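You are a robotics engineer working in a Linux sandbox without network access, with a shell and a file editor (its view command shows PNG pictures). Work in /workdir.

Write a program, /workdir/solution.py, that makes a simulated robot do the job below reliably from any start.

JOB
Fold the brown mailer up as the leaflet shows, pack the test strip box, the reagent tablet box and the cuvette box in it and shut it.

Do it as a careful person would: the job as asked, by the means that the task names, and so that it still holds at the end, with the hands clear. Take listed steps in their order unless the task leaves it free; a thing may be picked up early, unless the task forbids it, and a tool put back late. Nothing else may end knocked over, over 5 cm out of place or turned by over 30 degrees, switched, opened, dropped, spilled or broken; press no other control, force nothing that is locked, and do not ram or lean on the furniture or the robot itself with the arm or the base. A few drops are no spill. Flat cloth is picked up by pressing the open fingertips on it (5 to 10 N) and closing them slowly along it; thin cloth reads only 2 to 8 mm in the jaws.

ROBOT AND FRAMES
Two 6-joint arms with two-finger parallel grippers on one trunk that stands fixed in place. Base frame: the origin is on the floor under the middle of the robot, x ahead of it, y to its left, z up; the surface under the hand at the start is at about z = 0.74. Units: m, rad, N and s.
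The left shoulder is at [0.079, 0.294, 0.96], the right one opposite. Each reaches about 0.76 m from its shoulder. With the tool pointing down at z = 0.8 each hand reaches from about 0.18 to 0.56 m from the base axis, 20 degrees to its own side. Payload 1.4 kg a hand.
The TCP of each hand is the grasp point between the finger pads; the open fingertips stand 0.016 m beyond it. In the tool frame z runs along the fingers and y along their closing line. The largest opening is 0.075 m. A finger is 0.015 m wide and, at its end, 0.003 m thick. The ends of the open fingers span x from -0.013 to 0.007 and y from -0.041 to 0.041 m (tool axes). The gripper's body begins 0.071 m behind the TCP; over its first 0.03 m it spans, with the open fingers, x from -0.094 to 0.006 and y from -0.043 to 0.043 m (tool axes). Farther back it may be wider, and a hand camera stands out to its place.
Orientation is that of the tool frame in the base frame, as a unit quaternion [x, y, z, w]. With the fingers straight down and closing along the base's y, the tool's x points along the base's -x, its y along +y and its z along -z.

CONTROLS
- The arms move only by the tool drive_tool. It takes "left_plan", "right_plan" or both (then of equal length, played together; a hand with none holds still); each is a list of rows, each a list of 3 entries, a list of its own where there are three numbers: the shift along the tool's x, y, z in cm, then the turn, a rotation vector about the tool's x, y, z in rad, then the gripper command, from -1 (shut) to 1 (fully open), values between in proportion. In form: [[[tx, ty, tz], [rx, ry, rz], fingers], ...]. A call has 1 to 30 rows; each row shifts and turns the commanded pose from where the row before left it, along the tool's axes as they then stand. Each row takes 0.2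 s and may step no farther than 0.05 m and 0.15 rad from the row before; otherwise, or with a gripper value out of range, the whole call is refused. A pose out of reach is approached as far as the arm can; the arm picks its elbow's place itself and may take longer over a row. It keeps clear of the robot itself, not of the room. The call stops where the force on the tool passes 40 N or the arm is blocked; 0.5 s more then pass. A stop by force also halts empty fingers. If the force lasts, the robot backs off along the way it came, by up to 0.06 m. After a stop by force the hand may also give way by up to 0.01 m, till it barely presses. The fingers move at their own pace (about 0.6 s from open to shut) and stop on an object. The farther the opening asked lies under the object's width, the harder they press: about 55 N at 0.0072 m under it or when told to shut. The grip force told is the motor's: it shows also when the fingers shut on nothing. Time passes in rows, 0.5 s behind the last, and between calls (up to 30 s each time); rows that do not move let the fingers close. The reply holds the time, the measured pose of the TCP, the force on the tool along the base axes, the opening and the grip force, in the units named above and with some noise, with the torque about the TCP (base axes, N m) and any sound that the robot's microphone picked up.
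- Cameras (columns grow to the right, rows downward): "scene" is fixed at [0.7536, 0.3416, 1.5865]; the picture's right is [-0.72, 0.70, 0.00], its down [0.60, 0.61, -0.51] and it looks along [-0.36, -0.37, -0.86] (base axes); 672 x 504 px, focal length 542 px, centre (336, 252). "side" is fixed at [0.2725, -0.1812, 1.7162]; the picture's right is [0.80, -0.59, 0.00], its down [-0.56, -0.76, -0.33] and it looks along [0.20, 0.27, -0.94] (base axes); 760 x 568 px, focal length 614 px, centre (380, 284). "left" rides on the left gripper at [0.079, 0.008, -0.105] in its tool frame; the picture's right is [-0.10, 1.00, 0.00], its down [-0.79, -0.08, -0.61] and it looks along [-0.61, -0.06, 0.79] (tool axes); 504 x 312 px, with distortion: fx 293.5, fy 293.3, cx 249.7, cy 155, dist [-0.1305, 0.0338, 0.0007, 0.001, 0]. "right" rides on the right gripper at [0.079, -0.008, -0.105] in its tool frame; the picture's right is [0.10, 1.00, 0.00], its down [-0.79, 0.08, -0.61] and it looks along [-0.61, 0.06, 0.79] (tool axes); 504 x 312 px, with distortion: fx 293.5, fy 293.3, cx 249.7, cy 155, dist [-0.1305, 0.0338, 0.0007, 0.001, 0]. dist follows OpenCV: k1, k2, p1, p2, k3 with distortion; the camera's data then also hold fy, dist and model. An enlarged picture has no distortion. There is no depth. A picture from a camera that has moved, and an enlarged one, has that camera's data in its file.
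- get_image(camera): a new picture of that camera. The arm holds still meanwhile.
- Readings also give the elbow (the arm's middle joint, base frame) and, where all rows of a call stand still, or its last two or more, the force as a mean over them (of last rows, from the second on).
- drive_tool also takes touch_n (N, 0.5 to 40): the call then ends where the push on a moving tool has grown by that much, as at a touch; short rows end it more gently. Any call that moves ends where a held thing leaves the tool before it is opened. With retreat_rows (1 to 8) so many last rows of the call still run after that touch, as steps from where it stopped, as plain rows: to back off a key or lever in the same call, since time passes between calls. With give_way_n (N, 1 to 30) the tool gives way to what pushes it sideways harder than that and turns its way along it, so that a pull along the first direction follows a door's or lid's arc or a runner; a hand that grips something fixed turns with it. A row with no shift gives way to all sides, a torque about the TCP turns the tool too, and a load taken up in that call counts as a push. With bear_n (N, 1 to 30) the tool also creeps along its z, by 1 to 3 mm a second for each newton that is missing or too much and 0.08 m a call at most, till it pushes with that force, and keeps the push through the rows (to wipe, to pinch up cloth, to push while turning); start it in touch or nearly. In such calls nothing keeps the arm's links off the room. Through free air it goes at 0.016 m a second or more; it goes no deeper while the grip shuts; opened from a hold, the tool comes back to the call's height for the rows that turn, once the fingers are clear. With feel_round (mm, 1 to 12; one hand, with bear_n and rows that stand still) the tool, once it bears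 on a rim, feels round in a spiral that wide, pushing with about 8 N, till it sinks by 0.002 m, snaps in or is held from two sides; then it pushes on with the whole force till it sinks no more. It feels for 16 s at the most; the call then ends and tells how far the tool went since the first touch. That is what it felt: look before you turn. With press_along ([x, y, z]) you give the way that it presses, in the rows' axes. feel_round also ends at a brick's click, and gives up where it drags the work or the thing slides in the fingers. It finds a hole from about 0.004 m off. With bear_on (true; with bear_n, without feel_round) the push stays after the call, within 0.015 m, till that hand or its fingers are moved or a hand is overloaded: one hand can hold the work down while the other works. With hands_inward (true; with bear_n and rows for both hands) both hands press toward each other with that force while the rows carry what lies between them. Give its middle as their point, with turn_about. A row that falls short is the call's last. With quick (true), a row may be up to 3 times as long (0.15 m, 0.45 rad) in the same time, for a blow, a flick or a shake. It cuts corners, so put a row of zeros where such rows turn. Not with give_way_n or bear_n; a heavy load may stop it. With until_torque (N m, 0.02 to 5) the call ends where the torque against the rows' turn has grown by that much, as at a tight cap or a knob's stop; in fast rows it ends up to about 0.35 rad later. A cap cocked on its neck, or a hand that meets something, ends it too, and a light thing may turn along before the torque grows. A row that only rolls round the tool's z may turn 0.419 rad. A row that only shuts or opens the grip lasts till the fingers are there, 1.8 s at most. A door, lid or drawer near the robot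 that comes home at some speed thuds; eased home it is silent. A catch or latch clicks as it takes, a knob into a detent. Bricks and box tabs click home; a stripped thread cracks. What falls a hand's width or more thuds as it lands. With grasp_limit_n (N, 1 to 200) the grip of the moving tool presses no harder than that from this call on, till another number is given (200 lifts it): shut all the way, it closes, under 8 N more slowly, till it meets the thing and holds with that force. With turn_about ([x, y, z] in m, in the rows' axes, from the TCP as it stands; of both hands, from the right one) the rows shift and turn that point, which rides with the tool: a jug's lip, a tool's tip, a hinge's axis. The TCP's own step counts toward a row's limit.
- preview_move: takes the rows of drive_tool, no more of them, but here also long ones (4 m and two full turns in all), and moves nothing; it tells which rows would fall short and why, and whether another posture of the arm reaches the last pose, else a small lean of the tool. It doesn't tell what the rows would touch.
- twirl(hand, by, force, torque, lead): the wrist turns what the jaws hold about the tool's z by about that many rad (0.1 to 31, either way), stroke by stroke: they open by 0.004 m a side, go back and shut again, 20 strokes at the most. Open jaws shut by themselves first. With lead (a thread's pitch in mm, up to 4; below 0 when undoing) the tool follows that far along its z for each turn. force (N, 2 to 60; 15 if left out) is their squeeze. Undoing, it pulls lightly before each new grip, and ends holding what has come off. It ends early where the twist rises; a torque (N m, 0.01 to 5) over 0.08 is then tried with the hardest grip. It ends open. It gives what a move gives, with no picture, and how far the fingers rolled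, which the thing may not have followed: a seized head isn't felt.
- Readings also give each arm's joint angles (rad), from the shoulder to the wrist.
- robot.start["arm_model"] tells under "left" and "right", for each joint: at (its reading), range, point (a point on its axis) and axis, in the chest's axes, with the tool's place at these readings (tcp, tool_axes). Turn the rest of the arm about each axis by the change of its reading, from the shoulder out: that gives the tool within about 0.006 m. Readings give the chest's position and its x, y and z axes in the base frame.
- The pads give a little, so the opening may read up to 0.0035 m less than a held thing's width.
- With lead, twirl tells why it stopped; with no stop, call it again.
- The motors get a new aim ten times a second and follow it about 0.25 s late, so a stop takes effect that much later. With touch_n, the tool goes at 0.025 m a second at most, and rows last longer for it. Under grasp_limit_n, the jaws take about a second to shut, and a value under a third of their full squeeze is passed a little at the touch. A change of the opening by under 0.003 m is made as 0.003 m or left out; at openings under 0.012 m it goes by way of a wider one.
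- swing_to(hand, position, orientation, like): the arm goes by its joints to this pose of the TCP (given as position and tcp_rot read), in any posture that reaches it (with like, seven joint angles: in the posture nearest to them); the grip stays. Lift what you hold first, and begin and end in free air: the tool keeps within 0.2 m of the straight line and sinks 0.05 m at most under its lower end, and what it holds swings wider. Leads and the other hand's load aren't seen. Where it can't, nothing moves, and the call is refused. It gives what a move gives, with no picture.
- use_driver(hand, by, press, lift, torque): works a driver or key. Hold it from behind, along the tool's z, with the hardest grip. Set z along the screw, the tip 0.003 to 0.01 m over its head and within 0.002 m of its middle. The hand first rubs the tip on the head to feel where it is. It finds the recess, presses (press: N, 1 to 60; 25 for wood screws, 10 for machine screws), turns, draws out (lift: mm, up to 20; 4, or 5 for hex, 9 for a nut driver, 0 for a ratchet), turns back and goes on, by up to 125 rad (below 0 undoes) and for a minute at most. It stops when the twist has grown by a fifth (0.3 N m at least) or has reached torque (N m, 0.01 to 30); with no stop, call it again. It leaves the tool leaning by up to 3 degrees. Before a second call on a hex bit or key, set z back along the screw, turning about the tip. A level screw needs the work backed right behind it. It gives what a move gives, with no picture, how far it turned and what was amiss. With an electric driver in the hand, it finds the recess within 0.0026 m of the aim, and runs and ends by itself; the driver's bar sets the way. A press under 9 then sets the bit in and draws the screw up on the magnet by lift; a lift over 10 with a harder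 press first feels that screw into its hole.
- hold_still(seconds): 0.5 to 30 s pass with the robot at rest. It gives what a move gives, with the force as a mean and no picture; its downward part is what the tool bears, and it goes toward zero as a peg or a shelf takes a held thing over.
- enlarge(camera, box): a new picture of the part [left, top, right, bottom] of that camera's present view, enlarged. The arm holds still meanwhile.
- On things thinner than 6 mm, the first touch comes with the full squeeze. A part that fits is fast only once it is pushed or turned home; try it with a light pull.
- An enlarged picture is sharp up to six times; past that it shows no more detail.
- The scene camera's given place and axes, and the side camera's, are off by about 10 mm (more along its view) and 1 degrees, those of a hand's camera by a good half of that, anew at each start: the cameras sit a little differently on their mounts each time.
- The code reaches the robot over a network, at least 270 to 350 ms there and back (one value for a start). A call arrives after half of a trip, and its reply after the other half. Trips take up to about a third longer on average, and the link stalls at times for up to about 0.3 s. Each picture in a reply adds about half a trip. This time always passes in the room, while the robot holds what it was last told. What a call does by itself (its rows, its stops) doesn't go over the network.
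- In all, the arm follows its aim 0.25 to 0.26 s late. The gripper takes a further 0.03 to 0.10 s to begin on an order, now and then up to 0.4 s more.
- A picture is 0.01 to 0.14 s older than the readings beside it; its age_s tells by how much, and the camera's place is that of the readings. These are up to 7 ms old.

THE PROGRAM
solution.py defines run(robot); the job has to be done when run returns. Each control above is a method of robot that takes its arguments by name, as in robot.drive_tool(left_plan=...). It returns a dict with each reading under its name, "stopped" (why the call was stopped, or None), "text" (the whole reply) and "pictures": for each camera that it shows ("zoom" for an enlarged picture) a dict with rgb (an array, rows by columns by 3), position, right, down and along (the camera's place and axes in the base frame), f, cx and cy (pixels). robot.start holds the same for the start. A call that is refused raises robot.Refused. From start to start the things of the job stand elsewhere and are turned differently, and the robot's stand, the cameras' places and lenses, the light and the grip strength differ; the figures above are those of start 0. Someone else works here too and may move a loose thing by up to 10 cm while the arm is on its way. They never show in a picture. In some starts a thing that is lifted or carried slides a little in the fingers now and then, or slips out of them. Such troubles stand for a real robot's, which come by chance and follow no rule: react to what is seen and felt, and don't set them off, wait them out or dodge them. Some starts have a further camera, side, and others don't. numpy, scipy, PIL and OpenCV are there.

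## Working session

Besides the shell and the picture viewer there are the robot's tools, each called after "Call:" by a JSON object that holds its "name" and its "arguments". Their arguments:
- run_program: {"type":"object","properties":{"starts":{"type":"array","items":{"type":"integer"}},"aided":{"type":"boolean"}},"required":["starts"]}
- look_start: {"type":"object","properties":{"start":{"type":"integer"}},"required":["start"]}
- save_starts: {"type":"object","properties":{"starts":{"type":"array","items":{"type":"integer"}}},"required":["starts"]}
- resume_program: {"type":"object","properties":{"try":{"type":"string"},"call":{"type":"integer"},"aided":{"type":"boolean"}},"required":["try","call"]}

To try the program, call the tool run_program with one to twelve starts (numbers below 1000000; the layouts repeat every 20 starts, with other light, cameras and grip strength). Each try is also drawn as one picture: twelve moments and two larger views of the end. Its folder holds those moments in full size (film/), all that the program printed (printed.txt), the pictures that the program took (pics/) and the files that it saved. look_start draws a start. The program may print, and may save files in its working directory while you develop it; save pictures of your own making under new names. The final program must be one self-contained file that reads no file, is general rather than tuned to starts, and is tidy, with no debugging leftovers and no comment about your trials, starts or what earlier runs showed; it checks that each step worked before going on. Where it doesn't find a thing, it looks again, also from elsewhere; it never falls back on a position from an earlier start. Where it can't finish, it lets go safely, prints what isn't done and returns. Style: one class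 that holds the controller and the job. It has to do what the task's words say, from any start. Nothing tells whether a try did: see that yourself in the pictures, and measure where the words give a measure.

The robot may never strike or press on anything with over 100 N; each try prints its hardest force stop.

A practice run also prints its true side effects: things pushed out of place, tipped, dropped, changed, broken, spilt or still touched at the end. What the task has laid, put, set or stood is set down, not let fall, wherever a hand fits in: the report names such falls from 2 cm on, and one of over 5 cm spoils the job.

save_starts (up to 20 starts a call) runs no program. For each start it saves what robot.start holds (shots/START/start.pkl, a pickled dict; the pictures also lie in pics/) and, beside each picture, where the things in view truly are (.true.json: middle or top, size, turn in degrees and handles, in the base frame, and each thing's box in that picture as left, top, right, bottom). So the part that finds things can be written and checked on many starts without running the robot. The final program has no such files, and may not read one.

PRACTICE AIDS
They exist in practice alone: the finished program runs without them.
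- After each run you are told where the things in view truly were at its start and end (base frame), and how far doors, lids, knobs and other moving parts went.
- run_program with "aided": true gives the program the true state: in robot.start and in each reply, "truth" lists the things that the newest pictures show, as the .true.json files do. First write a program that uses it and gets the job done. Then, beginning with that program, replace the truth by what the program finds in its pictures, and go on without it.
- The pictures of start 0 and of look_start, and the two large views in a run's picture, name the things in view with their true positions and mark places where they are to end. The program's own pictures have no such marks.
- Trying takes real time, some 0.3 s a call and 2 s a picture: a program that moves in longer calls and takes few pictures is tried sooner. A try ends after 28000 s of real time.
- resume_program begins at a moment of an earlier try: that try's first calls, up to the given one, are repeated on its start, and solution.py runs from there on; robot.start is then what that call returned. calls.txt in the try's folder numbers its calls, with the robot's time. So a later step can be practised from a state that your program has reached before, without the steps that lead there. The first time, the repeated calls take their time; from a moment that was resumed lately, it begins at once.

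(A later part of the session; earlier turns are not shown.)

```bash
cd /workdir && cat p4_job.py
```

```text
    def get_ready(self):
        """Finds the blank, calibrates both arms on it and measures the free table."""
        views = [self.view_of(name, picture) for name, picture in self.robot.start['pictures'].items()]
        for posture in OVERVIEW:
            score, self.place = find_blank(views + self.look_from([posture], place=BASE) + [self.look('scene')])
            if score > 0.3 and self.calibrate():
                self.free_depth = free_depth(self.look_from(OVERVIEW[:2], place=BASE), self.place)
                return
            views = []
        raise Trouble('the flat blank was not found')

    # ---- The small boxes

    def side_of(self, place):
        return 'left' if place[1] > 0 else 'right'

    def in_mailer_frame(self, place):
        return np.r_[(about(Z, -self.place[2]) @ (place - self.place))[:2], place[2] - self.place[2]]

    def rest(self):
        with contextlib.suppress(Interrupted):
            self.move(**{hand: stance(hand, *WATCH[0]) for hand in HANDS}, place=self.viewpoint())

    def close_look(self, name, place):
        """The place of a box as seen from close above, or None if it is not about there."""
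        hand = self.side_of(place)
        for lean, heading in itertools.product((0, -17, 15, -33, -45), (0, -45, 45, -90)):
            station = backed(self.box_grip(place, SIDE[hand] * heading, lean, OPEN), 115)
            if self.can_reach(hand, station):
                with contextlib.suppress(Interrupted):
                    self.drive(hand, [station] * 2, place=BASE)
                return next((seen for score, seen in find_boxes(self.look(hand), name)
                             if score > 0.7 and np.linalg.norm((seen - place)[:2]) < 130), None)
        return None

    def search(self):
        """For each box the likely places on the table, the likeliest first."""
        self.rest()
        views = self.look_from(SEARCH, place=BASE)
        self.rest()
        places = {}
        for name in BOXES:
            found = [(score, place) for view in views for score, place in find_boxes(view, name)
                     if score > 0.55 and (place[0] < self.free_depth - 15 or abs(place[1]) > 240)]
            places[name] = [place for _, place in distinct(found)]
        return places

    def locate(self, name):
        """Looks for a box where it was last, then all over the table."""
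        guesses = [self.boxes[name]] if name in self.boxes else []
        for _ in range(3):
            for guess in guesses[:4]:
                place = self.close_look(name, guess)
                if place is not None:
                    self.boxes[name] = place
                    return place
            found = self.search()
            self.boxes = {**{key: places[0] for key, places in found.items() if places}, **self.boxes}
            guesses = found[name]
        raise Trouble(f'the {name} was not found')

    def box_grip(self, place, heading, lean, opening=0, lift=0):
        """The station that holds a box across its width, with the wrist leaning along its length."""
        yaw = about(Z, heading)
        return np.array([*place[:2], 6 + lift]) + yaw @ U * lean / 4, yaw @ attitude(0, lean, 0), opening

    def grips(self, hand, place, leans):
        """The headings and leans at which a hand can take a box."""
        heading = (place[2] + 90) % 180 - 90
        return [(turned, lean) for lean in leans for turned in (heading, heading - np.copysign(180, heading))
                if all(self.can_reach(hand, self.box_grip(place, turned, lean, lift=lift)) for lift in (0, 70))]

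    def pick_up(self, hand, name, heading, lean):
        place, width = self.boxes[name], BOXES[name][1]
        self.drive(hand, [self.box_grip(place, heading, lean, width + 24, lift) for lift in (70, 25, 0)],
                   place=BASE, step=25)
        self.drive(hand, [self.box_grip(place, heading, lean)] * 6, place=BASE, grasp_limit_n=16)
        if abs(self.gap(hand) - width) > 5:
            raise Interrupted(f'the {name} was missed')

    def carry(self, hand, name, way, place):
        """Carries a box along these stations and sets it down at the last."""
        try:
            self.drive(hand, way, place=place, step=25)
        finally:
            self.boxes[name] = np.r_[self.pose(hand, BASE)[0][:2], 0]
        width = self.gap(hand)
        if width < BOXES[name][1] - 6:
            raise Interrupted(f'the {name} slipped out')
        loose = (*way[-1][:2], width + 6)
        self.drive(hand, [loose] * 3 + [shifted(loose, 25 * Z), shifted(loose, [-5, 0, 90])], place=place,
                   step=25, grasp_limit_n=200)

    def slide_nearer(self, name):
        """Slides a box that cannot be gripped where it lies toward the middle of the hand's reach."""
        place = self.boxes[name]
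        hand, top = self.side_of(place), np.r_[place[:2], BOXES[name][2] - 1]
        way = np.r_[430 - place[0], SIDE[hand] * 330 - place[1], 0]
        way *= min(1, 100 / np.linalg.norm(way))
        for lean in (0, -20, 15, -35, 28, -50):
            tool = attitude(-SIDE[hand] * 90, lean, 0)
            if all(self.can_reach(hand, (tip, tool)) for tip in (top, top + 45 * Z, top + way)):
                self.drive(hand, [(top + z * Z, tool, 0) for z in (45, 6, 1)], place=BASE, step=25)
                self.drive(hand, [(tip, tool, 0, -6 * Z) for tip in (top, top + way, top + way)]
                           + [(top + way + z * Z, tool, 0) for z in (3, 45)], place=BASE, step=12)
                self.boxes[name] = place + way
                return
        raise Trouble(f'the {name} is out of reach')

    def park(self, name):
        """Moves a box to a free spot at the side of the table, with its length along x."""
        place = self.boxes[name]
        hand = self.side_of(place)
        others = [other[:2] for key, other in self.boxes.items() if key != name]
        spots = [np.array([x, SIDE[hand] * PARKED, 0]) for x in (380, 490, 430, 350, 460, 520, 335, 550)]
        plans = ((grip, spot) for grip in self.grips(hand, place, (0, -17, -33, 15)) for spot in spots
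                 if all(np.linalg.norm(spot[:2] - other) > 92 for other in others)
                 and (0, grip[1]) in self.grips(hand, spot, grip[1:]))
        grip, spot = next(plans, (None, None))
        if not grip:
            return self.slide_nearer(name)
        self.pick_up(hand, name, *grip)
        self.carry(hand, name, [self.box_grip(place, *grip, lift=30), self.box_grip(spot, 0, grip[1], lift=30),
                                self.box_grip(spot, 0, grip[1], lift=6), self.box_grip(spot, 0, grip[1])], BASE)

    def clear_work_area(self):
        """Makes sure that no box lies where the blank or the hands will pass."""
        for name in BOXES:
            for _ in range(5):
                if abs(self.locate(name)[1]) > PARKED - 35:
                    break
                try:
                    self.park(name)
                except Interrupted:
                    self.let_go()
            else:
                raise Trouble(f'the {name} could not be moved aside')
        self.rest()

    def put_in(self, name, slot):
        place = self.locate(name)
        hand = self.side_of(place)
        grip = next(iter(self.grips(hand, place, [-33])), None)
        if not grip:
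            return self.park(name)
        self.pick_up(hand, name, *grip)
        rot, tilt = frame_of(self.place)[0], about(U, slot / 6)

        def over(v, lift, tilted=np.eye(3)):
            tip, tool, _ = self.box_grip((4, v), 0, -33, lift=lift)
            return rot @ tip + [*self.place[:2], 0], rot @ tilted @ tool, 0

        beside = SIDE[hand] * 200
        self.carry(hand, name, [self.box_grip(place, *grip, lift=30), over(beside, 30), over(beside * 0.8, 88),
                                *(over(slot, lift + abs(slot) / 18, tilt) for lift in (85, 30, 12, CARD))], BASE)

    def is_packed(self, name):
        u, v, _ = self.in_mailer_frame(self.boxes[name])
        return abs(u) < 60 and abs(v) < 130 and max(share_inside(view, name, self.place) for view in self.views) > 0.35

    # ---- The front and back walls

    def drag(self, goal, u, v):
        """Slides the mailer to goal under the fingertips, which press on it at u and at v on each side."""
        count = int(max(np.linalg.norm((goal - self.place)[:2]) / 10, abs(goal[2] - self.place[2]) / 4)) + 2
        ways, ends = {}, {}
        for hand, k in SIDE.items():
            path = [about(Z, place[2]) @ [u, k * v, 2] + [place[0], place[1], 0]
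                    for place in np.linspace(self.place, goal, count)]
            tool = about(Z, (self.place[2] + goal[2]) / 2) @ attitude(k * 60, -6, k * 10)
            push = 12 * (0.35 * (path[-1] - path[0]) / (np.linalg.norm(path[-1] - path[0]) + 1) - Z)
            ways[hand] = ([(path[0] + z * Z, tool, 0) for z in (60, 6, 1)] + [(path[0], tool, 0, -12 * Z)]
                          + [(tip, tool, 0, push) for tip in path])
            ends[hand] = ways[hand][-1]
        self.move(**ways, place=BASE)
        short = {hand: (ends[hand][0] - self.pose(hand, BASE)[0]) * [1, 1, 0] for hand in HANDS}
        self.move(**{hand: [(tip + 1.5 * short[hand], tool, 0, push)] * 2 + [(tip, tool, 0, -12 * Z)]
                     + [(tip + z * Z, tool, 0) for z in (2, 50)] for hand, (tip, tool, _, push) in ends.items()},
                  place=BASE)
        self.place = goal

    def bring_to(self, least, most):
        """Sets the mailer straight in front of the robot, with its middle between these x."""
        def there():
            return least < self.place[0] < most and abs(self.place[1]) < 15 and abs(self.place[2]) < 4

        spot = (80, 120) if self.folds['back'] < 5 else (-10, 135)
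        self.attempt(partial(self.drag, np.array([max(most - 8, (least + most) / 2), 0, 0]), *spot), there, tries=4)

    def prise(self, wall, squeezes):
        """Lifts a flat wall a little: one finger holds its crease down, the other takes its edge up."""
        outward = U if wall == 'back' else -U

        def lever(angle, span=56, press=32, share=0.0, opening=0):
            rot, shift = panel_frames({wall: angle})[wall]
            tool = rot @ turn(np.cross(Z, outward) * 3 / span) @ attitude(-90)
            across, force = closing_line(tool, rot @ outward), -press * Z
            edge = rot @ ((115.5 if opening else 112.5) * outward + 104 * V) + shift
            return (edge - 1.2 * Z - across * span / 2, tool, opening,
                    np.r_[force, np.cross(across * span * (share - 0.5), force)])

        down, up = self.holder(-15, -70, attitude(0, 0, -30), 12)
        ready = lever(0, 64, 0, opening=64)
        self.move([shifted(ready, 40 * Z), shifted(ready, 12 * Z)], down[0])
        self.move(right=down)
        self.drive('left', [shifted(ready, 4 * Z), shifted(ready, 1.5 * Z), lever(0, 64, share=0.35, opening=64)], step=5)
        self.drive('left', [lever(0, 57, share=0.25)] * 6, grasp_limit_n=next(squeezes))
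        for angle in (5, 10, 15, 20, 26, 32, 38, 38, 38, 26, 15):
            if self.gap('left') < 48:
                raise Interrupted(f'the {wall} wall slipped from the finger')
            self.drive('left', lever(angle), spin=4)
        loose = lever(15, 62, 0, opening=self.gap('left') + 7)
        self.drive('left', [(*lever(15)[:2], loose[2], -20 * Z)] * 2 + [loose, backed(loose, 50)], grasp_limit_n=200)
        self.move(right=up)

    def holder(self, u, v, tool, press, pull=0):
        """The stations that bring shut fingertips down to hold the card, and those that lift them."""
        on = (np.array([u, v, 2.0]), tool, 0)
        return ([backed(on, 50), shifted(on, 6 * Z), shifted(on, Z), (*on, -press / 2 * Z), (*on, [pull, 0, -press])],
                [shifted(on, 2 * Z), shifted(on, 10 * Z), backed(on, 50)])

    def lift_back(self):
        """Takes the lid's left wing between the open fingers and swings the back wall half up."""
        def fork(angle, push=0, out=0):
            tool, rot = about(-V, 15 + angle / 4) @ attitude(0, 0, 60), about(-V, angle)
            edge = [54, 138.5 + out, CARD / 2] + rot @ [131, 0, -CARD / 2]
            return (edge + 16 * tool[:, 2] - 6 * tool[:, 0] + 15 * closing_line(tool, Z), tool, 30,
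                    push * rot @ [0, -0.4, 1])

        down, up = self.holder(-5, -30, attitude(90, -20, -30), 20)
        start = self.folds['back'] - 2.5
        self.move(stance('left', (140, 190, 90), (-45, 0, 30), 30), down[0])
        self.move(fork(start, out=35), down)
        self.move(fork(start), step=15)
        self.move([fork(angle, 2.2) for angle in np.linspace(start + 9, 110, 10)], step=20)
        self.wait(4)
        self.move([fork(angle) for angle in (95, 80, 65, 55)] + [fork(55, out=60)], step=20)
        self.move(right=up)
        self.folds['floor'] = 0

    def overfold_front(self):
        """Pushes the front wall so far over that it springs back to upright."""
        def stick(angle, push=0, off=0, over=10):
            tool = attitude(np.interp(angle, [90, 140], [90, 125]), -18, -25)
            radius, over = np.interp(angle, [90, 115], [60, 50]), np.interp(angle, [90, 120], [over, 0])
            tip = [-54, -28, CARD / 2] + about(V, angle) @ [-radius, 0, -CARD / 2]
            return tip + over * tool[:, 2] - (4 + off) * U, tool, 0, push * about(V, max(angle, 45)) @ Z

        down, up = self.holder(30, -26, attitude(-90, 8, 30), 26, -3)
        start = self.folds['front']
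        self.move(down[0], shifted(stick(start, off=8), 50 * Z))
        self.move(down, stick(start, off=8))
        self.move(right=[stick(start, 3)] * 3, step=8)
        self.move(right=[stick(angle, 7.5) for angle in (20, 30, 45, 60, 72) if angle > start], step=8)
        for push in (7.5, 9.5, 11.5):  # the finger may go deeper only once the wall is steep
            if self.pose('right')[0][0] < -82:
                self.move(right=[stick(72, push, over=9)] * 2)
        self.move(right=[stick(angle, 6 if angle < 125 else 7.5, over=18)
                         for angle in (78, 90, 105, 120, 130, 140, 146, 150, 150)], step=8)
        self.wait(6)
        self.move(right=[stick(angle) for angle in (130, 110, 90)] + [stick(75, off=5), backed(stick(75, off=5), 60)],
                  step=15)
        self.move(up)

    def overfold_back(self):
        """Draws the back wall and the lid so far over that they spring back to upright."""
        def stick(angle, radius, lean_u, lean_v, over=0, push=0, off=0):
            tool, rot = attitude(-90, lean_u, lean_v), about(-V, angle)
            return ([54, -20, CARD / 2] + rot @ [radius, 0, -CARD / 2] + over * tool[:, 2]
                    + (4 + off) * closing_line(tool, U), tool, 0, push * rot[:, 2])

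        down, up = self.holder(0, -150, attitude(0, 0, -30), 20)
        start = self.folds['back']
        self.move(stance('left', (60, 120, 250), (-90, -35, 40), 0), stance('right', (-20, 190, 100), (0, 0, 30), 0))
        self.move(stick(start, 220, -35, 40, -20, off=12), down[0])
< truncated lines 277-278 >
...gle in np.linspace(start + 3, 88, 3)], step=20)
        self.move([stick(100, 220, -15, 25, 25, 1.4), stick(112, 195, 0, 20, 0, 1.5), stick(125, 140, 0, 20, 0, 2.1),
                   stick(135, 85, 0, 20, 0, 3.5)], step=15)
        self.move([stick(angle, 70, 0, 20, 0, 7) for angle in (143, 147, 147)], step=5)
        self.wait(6)
        self.move([stick(135, 85, 0, 20), stick(125, 140, 0, 20), stick(110, 195, 0, 20), stick(95, 220, -20, 30, 20),
                   stick(80, 220, -30, 35, 15), stick(80, 220, -30, 35, -25)], step=25)
        self.move(stance('left', (40, 170, 260), (-45, -10, 30)), up)

    def raise_wall(self, wall, span, action, least, outcome, tries=3):
        """Sets the mailer within this span of x and works on a wall till it stands at least so steep."""
        def lift():
            self.bring_to(*span)
            action()
        self.attempt(lift, lambda: self.folds[wall] > least, outcome, tries=tries)

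    # ---- The ears and the side walls

    def vise(self, hand, opening=0, press=0, wall=None, tilt=0):
        """The station of a hand that pinches the front wall; tilt raises the mailer's far side so much."""
        k = SIDE[hand]
        bend = about(V, (self.folds['front'] if wall is None else wall) - 90)
        tip = [-54, k * 54, CARD / 2] + bend @ (32 * Z)
        pivot = k * (98 if self.folds[hand + ' outer'] > 45 else 228) * V
        roll = about(U, -k * np.degrees(tilt / (abs(pivot[1]) + 228)))
        return roll @ (tip - pivot) + pivot, roll @ bend @ attitude(-k * 90, 0, k * 36), opening, -press * Z

    @contextlib.contextmanager
    def front_wall_held(self, hand):
        wide = self.vise(hand, 36)
        self.drive(hand, [backed(wide, 70), backed(wide, 35), wide])
        self.drive(hand, [self.vise(hand)] * 4)
        if not self.pinches_card(hand):
            raise Interrupted('the front wall was missed')
        self.drive(hand, [self.vise(hand, wall=88, press=press) for press in (5, 14)])
        self.folds['front'] = 88
        yield
        loose = self.vise(hand, 30, wall=87)
        self.drive(hand, [self.vise(hand, wall=88), loose, loose, backed(loose, 80)])

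    @contextlib.contextmanager
    def lid_held(self, hand, wall=90, press=0):
        """Pinches the lid from the side, over its wing, and holds it in line with the back wall."""
        def jaws(opening, angle=wall, press=0):
            bend = about(V, 90 - angle)
            tip, tool = stance(hand, (0, 72, 117), (-90, 0, 70))[:2]
            return [54, 0, CARD / 2] + bend @ tip, bend @ tool, opening, -press * Z

        found = self.folds['back'] + self.folds['lid'] / 2
        wide = jaws(40, found)
        self.drive(hand, [shifted(backed(wide, 110), [-40, 0, 20]), backed(wide, 100), backed(wide, 40), wide])
        self.drive(hand, [jaws(0, found)] * 4)
        if not self.pinches_card(hand):
            raise Interrupted('the lid was missed')
        self.drive(hand, jaws(0, press=press))
        self.folds['lid'] = 0
        yield
        self.drive(hand, [jaws(0)] + [jaws(24)] * 3 + [backed(jaws(24), 100)])

    def fold_ear(self, hand, wall):
        name = f'{hand} {wall} ear'
        u, angles = (88, (80, -30, 33)) if wall == 'back' else (-88, (72, 2, 30))
        tool = stance(hand, 0, angles)[1]

        def stick(angle, off=5, push=0):
            tip, inward = on_panel(name, [u, SIDE[hand] * 133, -off], {**self.folds, name: angle})
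            return tip, tool, 0, push * inward

        start = min(self.folds[name], 40)
        behind = stick(start, 26)
        self.drive(hand, [backed(behind, 90), backed(behind, 40), behind])
        self.drive(hand, [stick(angle, push=2.8) for angle in np.linspace(start, 142, 12)], step=12)
        self.wait(5)
        self.drive(hand, [stick(angle) for angle in (120, 100, 80, 62)] + [backed(stick(62), 90)], step=20)

    def fold_in(self, hand, wall):
        """Folds an ear in while the other hand keeps the ear's wall from giving way."""
        def fold():
            with self.lid_held(other, 87, 4) if wall == 'back' else self.front_wall_held(other):
                self.fold_ear(hand, wall)

        name, other = f'{hand} {wall} ear', OTHER[hand]
        self.attempt(fold, lambda: self.folds[name] >= 55, {name: 86})

    def nudge_back_wall(self, hand):
        """Pushes the back wall upright from behind, so that its ear lies low."""
        def stick(u, v, z, push=0):
            return stance(hand, (u, v, z), (0, 0, 58), 0, -push * U)

        self.drive(hand, [stick(60, 200, 90), stick(92, 150, 50), stick(92, 80, 38)])
        self.drive(hand, [stick(66, 80, 40, 2), stick(60, 80, 40, 5), stick(60, 80, 40, 5)], step=10)
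        self.drive(hand, [stick(80, 80, 40), stick(80, 170, 60)])

    def astride(self, hand, v, z, opening=0, press=0, lean=0):
        return stance(hand, (-6, v, z), (0, -28, lean), opening, -press * Z)

    def roll_over(self, hand):
        """Stands a side wall up and rolls its inner wall over the ears, ending astride of both."""
        k, other, way = SIDE[hand], OTHER[hand], []
        for v, z, lean_u, lean_v, opening, push_v, push_z in SIDE_ROLL:
            tool = about(U, -k * lean_v) @ attitude(0, lean_u, 0)
            way.append(([-6, k * v, z] + k * tool[:, 1] * opening / 2, tool, opening, [0, k * push_v, push_z]))
        if not self.side_is_up(other):
            self.nudge_back_wall(hand)
        if self.folds[hand + ' outer'] < 15:
            self.move(**{hand: [shifted(way[0], [0, k * 45, 62]), shifted(way[0], [0, k * 45, 2])],
                         other: [self.vise(other, wall=90), self.vise(other, wall=92, tilt=40)]})
        else:
            self.drive(hand, [shifted(way[0], [0, k * 45, 62]), shifted(way[0], [0, k * 45, 2])])
        self.drive(hand, way[0])
        self.drive(other, [self.vise(other, wall=90), self.vise(other, wall=91, press=15)], step=5)
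        self.drive(hand, way[1:6], step=15)
        for part in (way[6:8], way[8:10], way[10:12], way[12:]):
            self.drive(hand, part, step=10)

    def snap_in(self, hand):
        """Squeezes the inner wall against the outer one, then draws it down till its tabs click home."""
        astride = partial(self.astride, hand)
        self.drive(hand, [astride(86, 22, 32)] * 2)
        for squeeze, lean in ((18, 0), (22, 3), (26, 6), (31, 8), (37, 10), (45, 10)):
            self.drive(hand, [astride(93, 23, lean=lean)] * 6, grasp_limit_n=squeeze)
            if self.gap(hand) < 11 + 0.4 * lean:
                break
        else:
            raise Interrupted('the inner wall would not go in')
        for z, press in ((23, 0), (22, 10), (20, 16), (17, 20), (14, 22), (11, 22)):
            if self.clicks < 2:
                self.drive(hand, [astride(94, z, 0, press)] * 2)
        self.drive(hand, [astride(94, self.pose(hand)[0][2] + 2)] * 2)
        self.drive(hand, [astride(94, 14, 20)] * 2, grasp_limit_n=200)
        self.drive(hand, backed(astride(95, 10, 22), 100))

    def side_is_up(self, hand):
        return self.folds[hand + ' outer'] > 75  # by itself it would spring half open

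    def fold_side(self, hand):
        def fold():
            with self.front_wall_held(OTHER[hand]):
                self.survey(hands=[hand])
                if self.side_is_up(hand):
                    self.drive(hand, [backed(self.astride(hand, 90, 22, 36), distance) for distance in (90, 0)])
                else:
                    self.clicks = 0
                    self.roll_over(hand)
                self.snap_in(hand)
            self.folds.update({f'{hand} back ear': 90, f'{hand} front ear': 90, 'back': 90})

        self.clicks = 0
        locked, sprung = ({f'{hand} {part}': angle for part, angle in zip(('outer', 'top', 'inner'), angles)}
                          for angles in ((90, 80, 99), (51, 54, 40)))
        self.attempt(fold, lambda: self.side_is_up(hand) and self.clicks > 0, locked, sprung)
        self.folds.update(locked)

    # ---- The lid

    def fold_flap(self, hand):
        def stick(angle, off=5, push=0):
            tip, inward = on_panel('flap', [263, 0, -off], {**self.folds, 'flap': angle})
            lean = np.interp(angle, [0, 90, 130], [-5, -20, -35])
            return tip - 5 * U, stance(hand, 0, (-90, lean, 45))[1], 0, push * inward

        start = np.clip(self.folds['flap'] - 10, 0, 30)
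        behind = stick(start, 25)
        self.drive(hand, [shifted(behind, [-30, SIDE[hand] * 120, 30]), backed(behind, 45), behind])
        self.sweep(hand, partial(stick, push=5.5), start, 110, self.rider(OTHER[hand], [54, 0, 167]))
        self.wait(5)
        self.drive(hand, [stick(angle) for angle in (97, 80, 63, 47)] + [backed(stick(47), 90)], step=20)
        self.drive(hand, stance(hand, (20, 210, 200), (0, 0, 48)))

    def fold_wing(self, hand, top):
        name = hand + ' wing'

        def stick(angle, off=5, push=0):
            tip, inward = on_panel(name, [163, SIDE[hand] * 124, -off], {**self.folds, name: angle})
            lean = np.interp(angle, [0, 60, 150], [10, 0, -14])
            return tip, stance(hand, 0, (78, lean, 50))[1], 0, push * inward

        start = min(self.folds[name], 40)
        behind, drift = stick(start, 22), self.rider(OTHER[hand], [54, SIDE[hand] * 87, 110])
        self.drive(hand, [backed(behind, 110), backed(behind, 45), behind])
        self.drive(hand, [stick(angle, push=4.5) for angle in np.linspace(start, top - 25, 11)], step=12)
        self.sweep(hand, partial(stick, push=4), top - 25, top, drift)
        self.wait(5)
        self.drive(hand, [stick(angle) for angle in (120, 100, 80, 62)] + [backed(stick(62), 90)], step=20)

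    def fold_flap_and_right_wing(self):
        with self.lid_held('left'):
            if self.folds['flap'] < 45:
                self.fold_flap('right')
                self.survey({'flap': 64}, hands=['right'])
            if self.folds['right wing'] < 60:
                self.fold_wing('right', 155)

    def fold_left_wing(self):
        with self.front_wall_held('right'):
            self.survey(hands=['left'])
            self.fold_wing('left', 160)

    def shut(self):
        """Brings the lid down in the open fingers, tucks the flap in and presses the lid home."""
        def cradle(lid, flap, along, lean, push_u=0, push_z=0, slack=0):
            folds, tool = {'back': 90, 'lid': lid, 'flap': flap}, attitude(90, lean, -25)
            across, on_flap = closing_line(tool, U), on_panel('flap', [220 + along, 15, 0], folds)[0]
            corner, inward = on_panel('lid', [220, 0, 0], folds)
            opening = (corner - on_flap) @ inward / (across @ inward) + slack
            return on_flap + across * opening / 2 + 2.5 * Z, tool, opening, [push_u, 0, push_z]

        def presser(lid, lean, push_u=0):
            tool, tip = attitude(90, lean, -25), on_panel('lid', [190, 15, -1], {'back': 90, 'lid': lid})[0]
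            return tip - 19 * closing_line(tool, U) + 2.5 * Z, tool, 38, [push_u, 0, -6]

        def backstop(u=60, v=15, z=42, push=0):
            return stance('left', (u, v, z), (0, 0, 58), 0, -push * U)

        first = cradle(0, 100, 22, -4, 0, -7, 5)
        self.move([backstop(70, 230, 90), backstop(95, 150, 50), backstop(85), backstop(65)],
                  [([-40, -110, 230], *first[1:3]), shifted(first, [0, -10, 40]), shifted(first, 22 * Z)])
        for station in (first, *(cradle(lid, max(101 - lid, 74), 22, -4, push_u, push_z) for lid, push_u, push_z in (
                (5, -1.5, -8), (12, -1.5, -7), (20, -1, -5.5), (30, -0.8, -4), (40, -0.5, -3.5)))):
            with contextlib.suppress(Slipped):
                self.move(right=station, step=5)
        self.move(backstop(push=0.5))
        self.guide('right', [cradle(*tuck) for tuck in TUCK])
        for press in ((74, -22, 2), (80, -8), (86, 3), (90, 8), (92.5, 9)):
            with contextlib.suppress(Slipped):
                self.move(right=[presser(*press)] * 2, step=4)
        self.wait(6)
        last = presser(92, 9)
        self.move([backstop(90, 60, 45), backstop(90, 220, 100)],
                  [shifted(last, 8 * Z), shifted(last, [-30, -120, 100])], step=15)
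        self.wait(3)
        self.folds.update({'left wing': 90, 'right wing': 90, 'flap': 85})

    # ---- The job

    def steps(self):
        """The job's steps in their order, each with what it does."""
        def prise(wall):
            most = min(362, self.free_depth - 292) if wall == 'back' else 366
            self.raise_wall(wall, (most - 29, most), partial(self.prise, wall, itertools.cycle((25, 21, 27))), 8,
                            {'back': 14, 'floor': 13} if wall == 'back' else {'front': 14}, 6)

        def until(action, least, outcome):
            return partial(self.attempt, action, lambda: all(self.folds[name] > least[name] for name in least), outcome)

        yield 'find the mailer', self.get_ready
        yield 'make room for folding', self.clear_work_area
        yield 'prise the back wall up', partial(prise, 'back')
        yield 'lift the back wall', until(self.lift_back, {'back': 38}, {'back': 51, 'left wing': 10})
        yield 'prise the front wall up', partial(prise, 'front')
        yield 'fold the front wall', partial(self.raise_wall, 'front', (386, 402), self.overfold_front, 75,
                                             {'front': 88, 'left front ear': -12, 'right front ear': -12})
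        yield 'fold the back wall', until(self.overfold_back, {'back': 74},
                                          {'back': 87, 'front': 72, 'left back ear': -12, 'right back ear': -12})
        for wall in ('front', 'back'):
            for hand in HANDS:
                yield f'fold the {hand} {wall} ear in', partial(self.fold_in, hand, wall)
        for hand in HANDS:
            yield f'roll the {hand} wall', partial(self.fold_side, hand)
        for name, slot in zip(BOXES, (53, 0, -53)):
            yield f'pack the {name}', partial(self.attempt, partial(self.put_in, name, slot),
                                              partial(self.is_packed, name), tries=5)
        yield 'fold the flap and the right wing', until(self.fold_flap_and_right_wing, {'flap': 45, 'right wing': 60},
                                                        {'flap': 64, 'right wing': 88})
        yield 'fold the left wing', until(self.fold_left_wing, {'left wing': 60}, {'left wing': 88})
        yield 'shut the lid', until(self.shut, {'lid': 82}, {'lid': 90})

    def do_job(self):
        steps = list(self.steps())
        for number, (text, step) in enumerate(steps):
            try:
                step()
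            except (Trouble, self.robot.Refused) as trouble:
                self.let_go()
                print(f'Could not {text}: {trouble}. Not done:', ', '.join(text for text, _ in steps[number:]))
                return
        print('The mailer is folded, packed and shut.')


def run(robot):
    MailerPacker(robot).do_job()
```

```bash
cd /workdir && cat p3_ctrl.py
```

```text
class Trouble(Exception):
    """A step of the job could not be done."""


class Interrupted(Trouble):
    """A move did not go as planned; the step can be tried again."""


class Slipped(Interrupted):
    """What the fingers pressed on has slid out of them."""


class MailerPacker:
    """The controller of both arms, and the job."""

    def __init__(self, robot):
        self.robot = robot
        self.reading = robot.start
        chest = np.array(robot.start['chest position'])
        self.arms = {hand: nominal_arm(robot.start['arm_model'][hand], chest) for hand in HANDS}
        self.errors = {hand: USUAL_ERRORS.copy() for hand in HANDS}
        self.aim = {hand: self.read_pose(hand) for hand in HANDS}
        self.opening = {hand: self.gap(hand) for hand in HANDS}
        self.place = None
        self.folds = dict.fromkeys(PANELS, 0.0)
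        self.free_depth = None
        self.boxes = {}
        self.views = []
        self.clicks = 0

    # ---- Where the hands are

    def read_pose(self, hand):
        return (np.array(self.reading[hand + '_position']) * 1000,
                Rotation.from_quat(self.reading[hand + '_tcp_rot']).as_matrix())

    def gap(self, hand):
        return self.reading[hand + '_finger_gap'] * 1000

    def joints(self, hand):
        coarse = np.array(self.reading[hand + '_joint angles'])[JOINTS]
        return solve_joints(lambda q: chain(self.arms[hand], q), *self.read_pose(hand), coarse)[0]

    def pose(self, hand, place=None):
        """Where the middle between the fingertips truly is, and the attitude, in the mailer's frame."""
        tcp, tool = true_chain(self.arms[hand], self.joints(hand), self.errors[hand])[:2]
        rot, origin = frame_of(self.place if place is None else place)
        return rot.T @ (tcp + TIP * tool[:, 2] - origin), rot.T @ tool

    # ---- Moving

    def command_for(self, hand, tip, tool, push, joints, place):
        """The pose to command so that the fingertips stand at tip and exert push."""
        arm, errors = self.arms[hand], self.errors[hand]
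        rot, origin = frame_of(place)
        tip, tool = rot @ tip + origin, rot @ tool
        joints = solve_joints(lambda q: true_chain(arm, q, errors), tip - TIP * tool[:, 2], tool, joints)[0]
        points, axes = true_chain(arm, joints, errors)[2:]
        give = (np.cross(axes, tip - points) @ (rot @ push[:3]) + axes @ (rot @ push[3:])) / JOINT_STIFFNESS
        return chain(arm, joints + give)[:2]

    def wrist_stop(self, hand):
        return WRIST_STOP - max(self.errors[hand][3], 0)

    def can_reach(self, hand, station):
        """Whether a hand can take a station over the table, clear of the robot and of what stands behind."""
        arm, (tip, tool) = self.arms[hand], station[:2]
        joints, miss = solve_joints(lambda q: true_chain(arm, q, self.errors[hand]),
                                    tip + TABLE * Z - TIP * tool[:, 2], tool, self.joints(hand))
        margin = np.minimum(joints - arm['range'][:, 0], arm['range'][:, 1] - joints).min()
        x, y, z = (tip + HAND_CORNERS @ tool.T).T
        hits = (x < ROBOT_FRONT) & (z < 200) | (x > self.free_depth + 20) & (np.abs(y) < 280)
        hits |= np.hypot(x - arm['points'][1, 0], y - arm['points'][1, 1]) < 80
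        return (miss < 1 and margin > 0.06 and joints[2] > ELBOW_STOP and joints[3] < self.wrist_stop(hand)
                and not hits.any())

    def move(self, left=None, right=None, step=45, spin=8, place=None, **options):
        """Drives each hand through its stations, both in step with each other.

        A station is (tip, attitude[, opening[, push]]). step and spin limit a row, in mm and degrees.
        """
        place = self.place if place is None else place
        ways = {hand: [] if way is None else way if isinstance(way, list) else [way]
                for hand, way in zip(HANDS, (left, right))}
        joints, rows = {hand: self.joints(hand) for hand in HANDS}, {hand: [] for hand in HANDS}
        for k in range(max(map(len, ways.values()))):
            ends, moving = dict(self.aim), [hand for hand in HANDS if k < len(ways[hand])]
            for hand in moving:
                tip, tool, opening, push = (*ways[hand][k], None, None)[:4]
                push = np.r_[[] if push is None else push, np.zeros(6)][:6]
                ends[hand] = self.command_for(hand, np.array(tip, float), tool, push, joints[hand], place)
                self.opening[hand] = self.opening[hand] if opening is None else opening
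            for poses in list(rows_between(self.aim, ends, step, spin)):
                for hand in moving:
                    poses[hand], joints[hand] = within_limits(self.arms[hand], *poses[hand], joints[hand],
                                                              self.wrist_stop(hand))
                for aim in list(rows_between(self.aim, poses, 46, 8.4)):
                    for hand, (tcp, tool) in self.aim.items():
                        rows[hand].append([(tool.T @ (aim[hand][0] - tcp) / 10).tolist(),
                                           turn_vector(tool.T @ aim[hand][1]).tolist(),
                                           float(np.clip(2 * self.opening[hand] / OPEN - 1, -1, 1))])
                    self.aim = aim
        for k in range(0, len(rows['left']), 30):
            self.reading = self.robot.drive_tool(left_plan=rows['left'][k:k + 30],
                                                 right_plan=rows['right'][k:k + 30], **options)
            self.clicks += self.reading['text'].count('click')
            if self.reading['stopped'] or 'out of reach' in self.reading['text']:
                reason = self.reading['stopped'] or 'a pose was out of reach'
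                self.settle()
                raise (Slipped if 'left the tool' in reason else Interrupted)(reason)

    def drive(self, hand, way, **options):
        self.move(**{hand: way}, **options)

    def sweep(self, hand, stick, start, end, drift):
        """Pushes a panel round its crease, which shifts by drift(), from the angle start to end.

        stick(angle) gives the station. The finger is kept on its arc, a little ahead of where it has got to.
        """
        angles = np.arange(start - 20, end + 20)
        arc = np.array([stick(angle)[0] for angle in angles])
        reached, offset = start, np.zeros(3)
        for _ in range(int(end - start) // 10 + 3):
            tip, tool, opening, push = stick(min(reached + 14, end))
            self.drive(hand, (tip + drift() + offset, tool, opening, push), step=8)
            misses = arc + drift() - self.pose(hand)[0]
            nearest = np.linalg.norm(misses, axis=1).argmin()
            offset += 0.7 * misses[nearest] + push * (angles[nearest] < reached + 5)
            offset *= min(1, 22 / np.linalg.norm(offset))
            reached = max(reached, angles[nearest])
            if reached >= end:
                return

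    def guide(self, hand, stations):
        """Takes a hand through its stations, making up for how far its load pushes it off each."""
        offset = np.zeros(3)
        for tip, tool, opening, push in stations:
            for _ in range(3):
                with contextlib.suppress(Slipped):
                    self.drive(hand, [(tip + offset, tool, opening, push)] * 2, step=5)
                miss = tip - self.pose(hand)[0]
                offset = tool @ np.clip(tool.T @ (offset + 0.7 * miss), [-20, -20, -5], [20, 20, 4])
                if np.linalg.norm(miss) < 3:
                    break

    def rider(self, hand, point):
        """A function that tells how far a point that rides with this hand has gone since now."""
        tip, tool = self.pose(hand)
        arm = tool.T @ (np.array(point) - tip)

        def drift():
            tip_now, tool_now = self.pose(hand)
            return tip_now + tool_now @ arm - point
        return drift

    def wait(self, seconds):
        self.reading = self.robot.hold_still(seconds=seconds)

    def settle(self):
        """Sets the commanded poses anew where the hands stand; stops and long rows of steps blur them."""
        for hand in HANDS:
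            tcp, tool = self.aim[hand] = self.read_pose(hand)
            with contextlib.suppress(self.robot.Refused):
                self.reading = self.robot.swing_to(hand=hand, position=(tcp / 1000).tolist(),
                                                   orientation=Rotation.from_matrix(tool).as_quat().tolist(),
                                                   like=self.reading[hand + '_joint angles'])

    def pinches_card(self, hand):
        return 0.5 < self.gap(hand) < 7

    def let_go(self):
        """Opens the grips and draws the hands back along their fingers, one that steadies the card last."""
        for hand in sorted(HANDS, key=self.pinches_card):
            gap = self.gap(hand)
            here = (*self.pose(hand, BASE), 26 if self.pinches_card(hand) else 0 if gap < 1 else max(gap + 8, 56))
            with contextlib.suppress(Interrupted):
                self.drive(hand, [here] * 4 + [backed(here, np.clip(170 - here[0][2], 0, 100))], place=BASE,
                           step=20, grasp_limit_n=200)

    def attempt(self, action, done, *outcomes, tries=3):
        """Repeats an action till a look shows its result. outcomes are the folds that it may leave."""
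        reason = 'it did not take'
        for _ in range(tries):
            if done():
                return
            try:
                action()
            except Interrupted as trouble:
                reason = str(trouble)
                self.let_go()
            self.survey(*outcomes)
        if not done():
            raise Trouble(reason)

    # ---- Seeing

    def view_of(self, name, picture):
        """A picture with its camera's true pose and the maps that the fits use."""
        view = {key: picture[key] for key in ('rgb', 'f', 'fy', 'cx', 'cy', 'dist') if key in picture}
        view['rot'] = Rotation.from_matrix([picture['right'], picture['down'], picture['along']]).as_matrix()
        view['eye'] = np.array(picture['position']) * 1000
        view['brown'] = brownness(view['rgb'])
        view['hidden'] = np.zeros(view['brown'].shape, np.uint8)
        view['depth'] = 900.0
        if name in HANDS:
            tcp, tool = self.read_pose(name)
            view.update(depth=145.0, joints=self.joints(name),
                        mount=(view['rot'] @ tool, tool.T @ (view['eye'] - tcp)))
            view['rot'], view['eye'] = self.hand_camera(name, view, self.errors[name])
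            view['hidden'] = own_fingers(view['rgb']).astype(np.uint8)
            view['brown'][view['hidden'] > 0] = 0
        return view

    def hand_camera(self, hand, view, errors):
        tcp, tool = true_chain(self.arms[hand], view['joints'], errors)[:2]
        return view['mount'][0] @ turn(-errors[12:15]) @ tool.T, tcp + tool @ (view['mount'][1] + errors[15:])

    def look(self, name):
        """A picture, taken again if the arm was still swinging."""
        for _ in range(3):
            view = self.view_of(name, self.robot.get_image(camera=name)['pictures'][name])
            if name not in HANDS or np.linalg.norm(view['mount'][1] - CAMERA * [1, SIDE[name], 1]) < 2.5:
                break
            self.wait(1)
        return view

    def look_from(self, postures, hands=HANDS, place=None):
        """Pictures by the hands' cameras from these postures."""
        views = []
        for posture in postures:
            with contextlib.suppress(Interrupted):
                self.move(**{hand: [stance(hand, *posture, OPEN)] * 2 for hand in hands}, place=place)
            views += [self.look(hand) for hand in hands]
        return views

    def solve_errors(self, shots):
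        """Finds both arms' errors and the blank's place from hand pictures fitted to the flat blank."""
        start, ends = self.place.copy(), {}
        for hand in HANDS:
            views = [view for name, view, _, _ in shots if name == hand]
            light = np.percentile([view['rgb'].max(2) for view in views], 70, axis=0).astype(np.float32)
            rot, eye = views[0]['mount']
            ends[hand] = views[0], [fingertip_pixel(light, guess)
                                    for guess in to_pixels(views[0], (FINGER_ENDS - eye) @ rot.T)]

        def state(z):
            return ({hand: USUAL_ERRORS + ERROR_SPREAD * z[18 * k:][:18] for k, hand in enumerate(HANDS)},
                    start + z[36:] * [30, 30, 5])

        def misses(z):
            errors, place = state(z)
            true_rot, true_origin = frame_of(place)
            out = [z]
            for hand, view, (seen_rot, seen_origin), weight in shots:
                back = seen_rot @ true_rot.T
                rot, eye = self.hand_camera(hand, view, errors[hand])
                rot, eye = rot @ back.T, back @ (eye - true_origin) + seen_origin
                out.append(weight @ np.r_[turn_vector(view['rot'] @ rot.T),
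                                          view['rot'] @ (eye + view['depth'] * rot[2] - view['eye'])
                                          - view['depth'] * Z])
            for hand, (view, pixels) in ends.items():
                rot, eye = view['mount'][0] @ turn(-errors[hand][12:15]), view['mount'][1] + errors[hand][15:]
                out.append(2 * (to_pixels(view, (FINGER_ENDS - eye) @ rot.T) - pixels).ravel())
            return np.concatenate(out)

        result = least_squares(misses, np.zeros(39), loss='soft_l1', f_scale=2, max_nfev=15)
        self.errors, self.place = state(result.x)
        return result.cost / len(shots)

    def calibrate(self):
        """Looks at the flat blank from several postures to learn where the hands truly are."""
        level = np.array([np.clip(self.place[0], 340, 380), self.place[1], 0])
        shots = []
        for posture in CALIBRATION:
            for hand, view in zip(HANDS, self.look_from([posture], place=level)):
                place = rough_fit([view], self.place, {})[0]
                fit = fit_mailer([view], place, {}, [1e-3] * 3, camera_doubt=(4.5, 15), reach=24)
                if fit and fit['count'] > 70:
                    spread = 2 * fit['spread'][3:, 3:] + np.diag([np.radians(0.1) ** 2] * 3 + [0.16] * 3)
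                    shots.append((hand, fit['views'][0], frame_of(place),
                                  np.linalg.cholesky(np.linalg.inv(spread)).T))
        return (all(sum(shot[0] == hand for shot in shots) >= 4 for hand in HANDS)
                and self.solve_errors(shots) < 12)

    def viewpoint(self):
        return np.clip(self.place, [300, -30, -10], [430, 30, 10])

    def survey(self, *outcomes, hands=HANDS):
        """Looks at the mailer to find its place and folds, which are as before or near one of the outcomes."""
        for postures, place in ((WATCH, self.viewpoint()), (SEARCH[:2], BASE)):
            self.views = self.look_from(postures, hands, place)
            if hands == HANDS:
                self.settle()
            if self.estimate(self.views, outcomes):
                return
        raise Interrupted('the mailer is not where it was')

    def estimate(self, views, outcomes):
        views = [against_table(view, self.free_depth) for view in views]
        creases = [name for name in PANELS if any(name in outcome for outcome in outcomes)]
        doubts = {name: 2 for name in ('front', 'back', 'lid')} | {name: 8 for name in creases}
        start = self.place
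        for _ in range(4):
            place, folds = max((rough_fit(views, start, {**self.folds, **outcome}, creases)
                                for outcome in (*outcomes, {})), key=lambda state: covered_card(views, *state))
            fit = fit_mailer(views, place, folds, [5, 5, 2], doubts, reach=10)
            if not fit or fit['count'] < 0.3 * fit['expected']:
                start = wide_fit(views, start, self.folds)
            elif np.linalg.norm((fit['place'] - start)[:2]) > 25:
                start = fit['place']
            else:
                self.place, self.folds = fit['place'], fit['folds']
                return True
        return False
```

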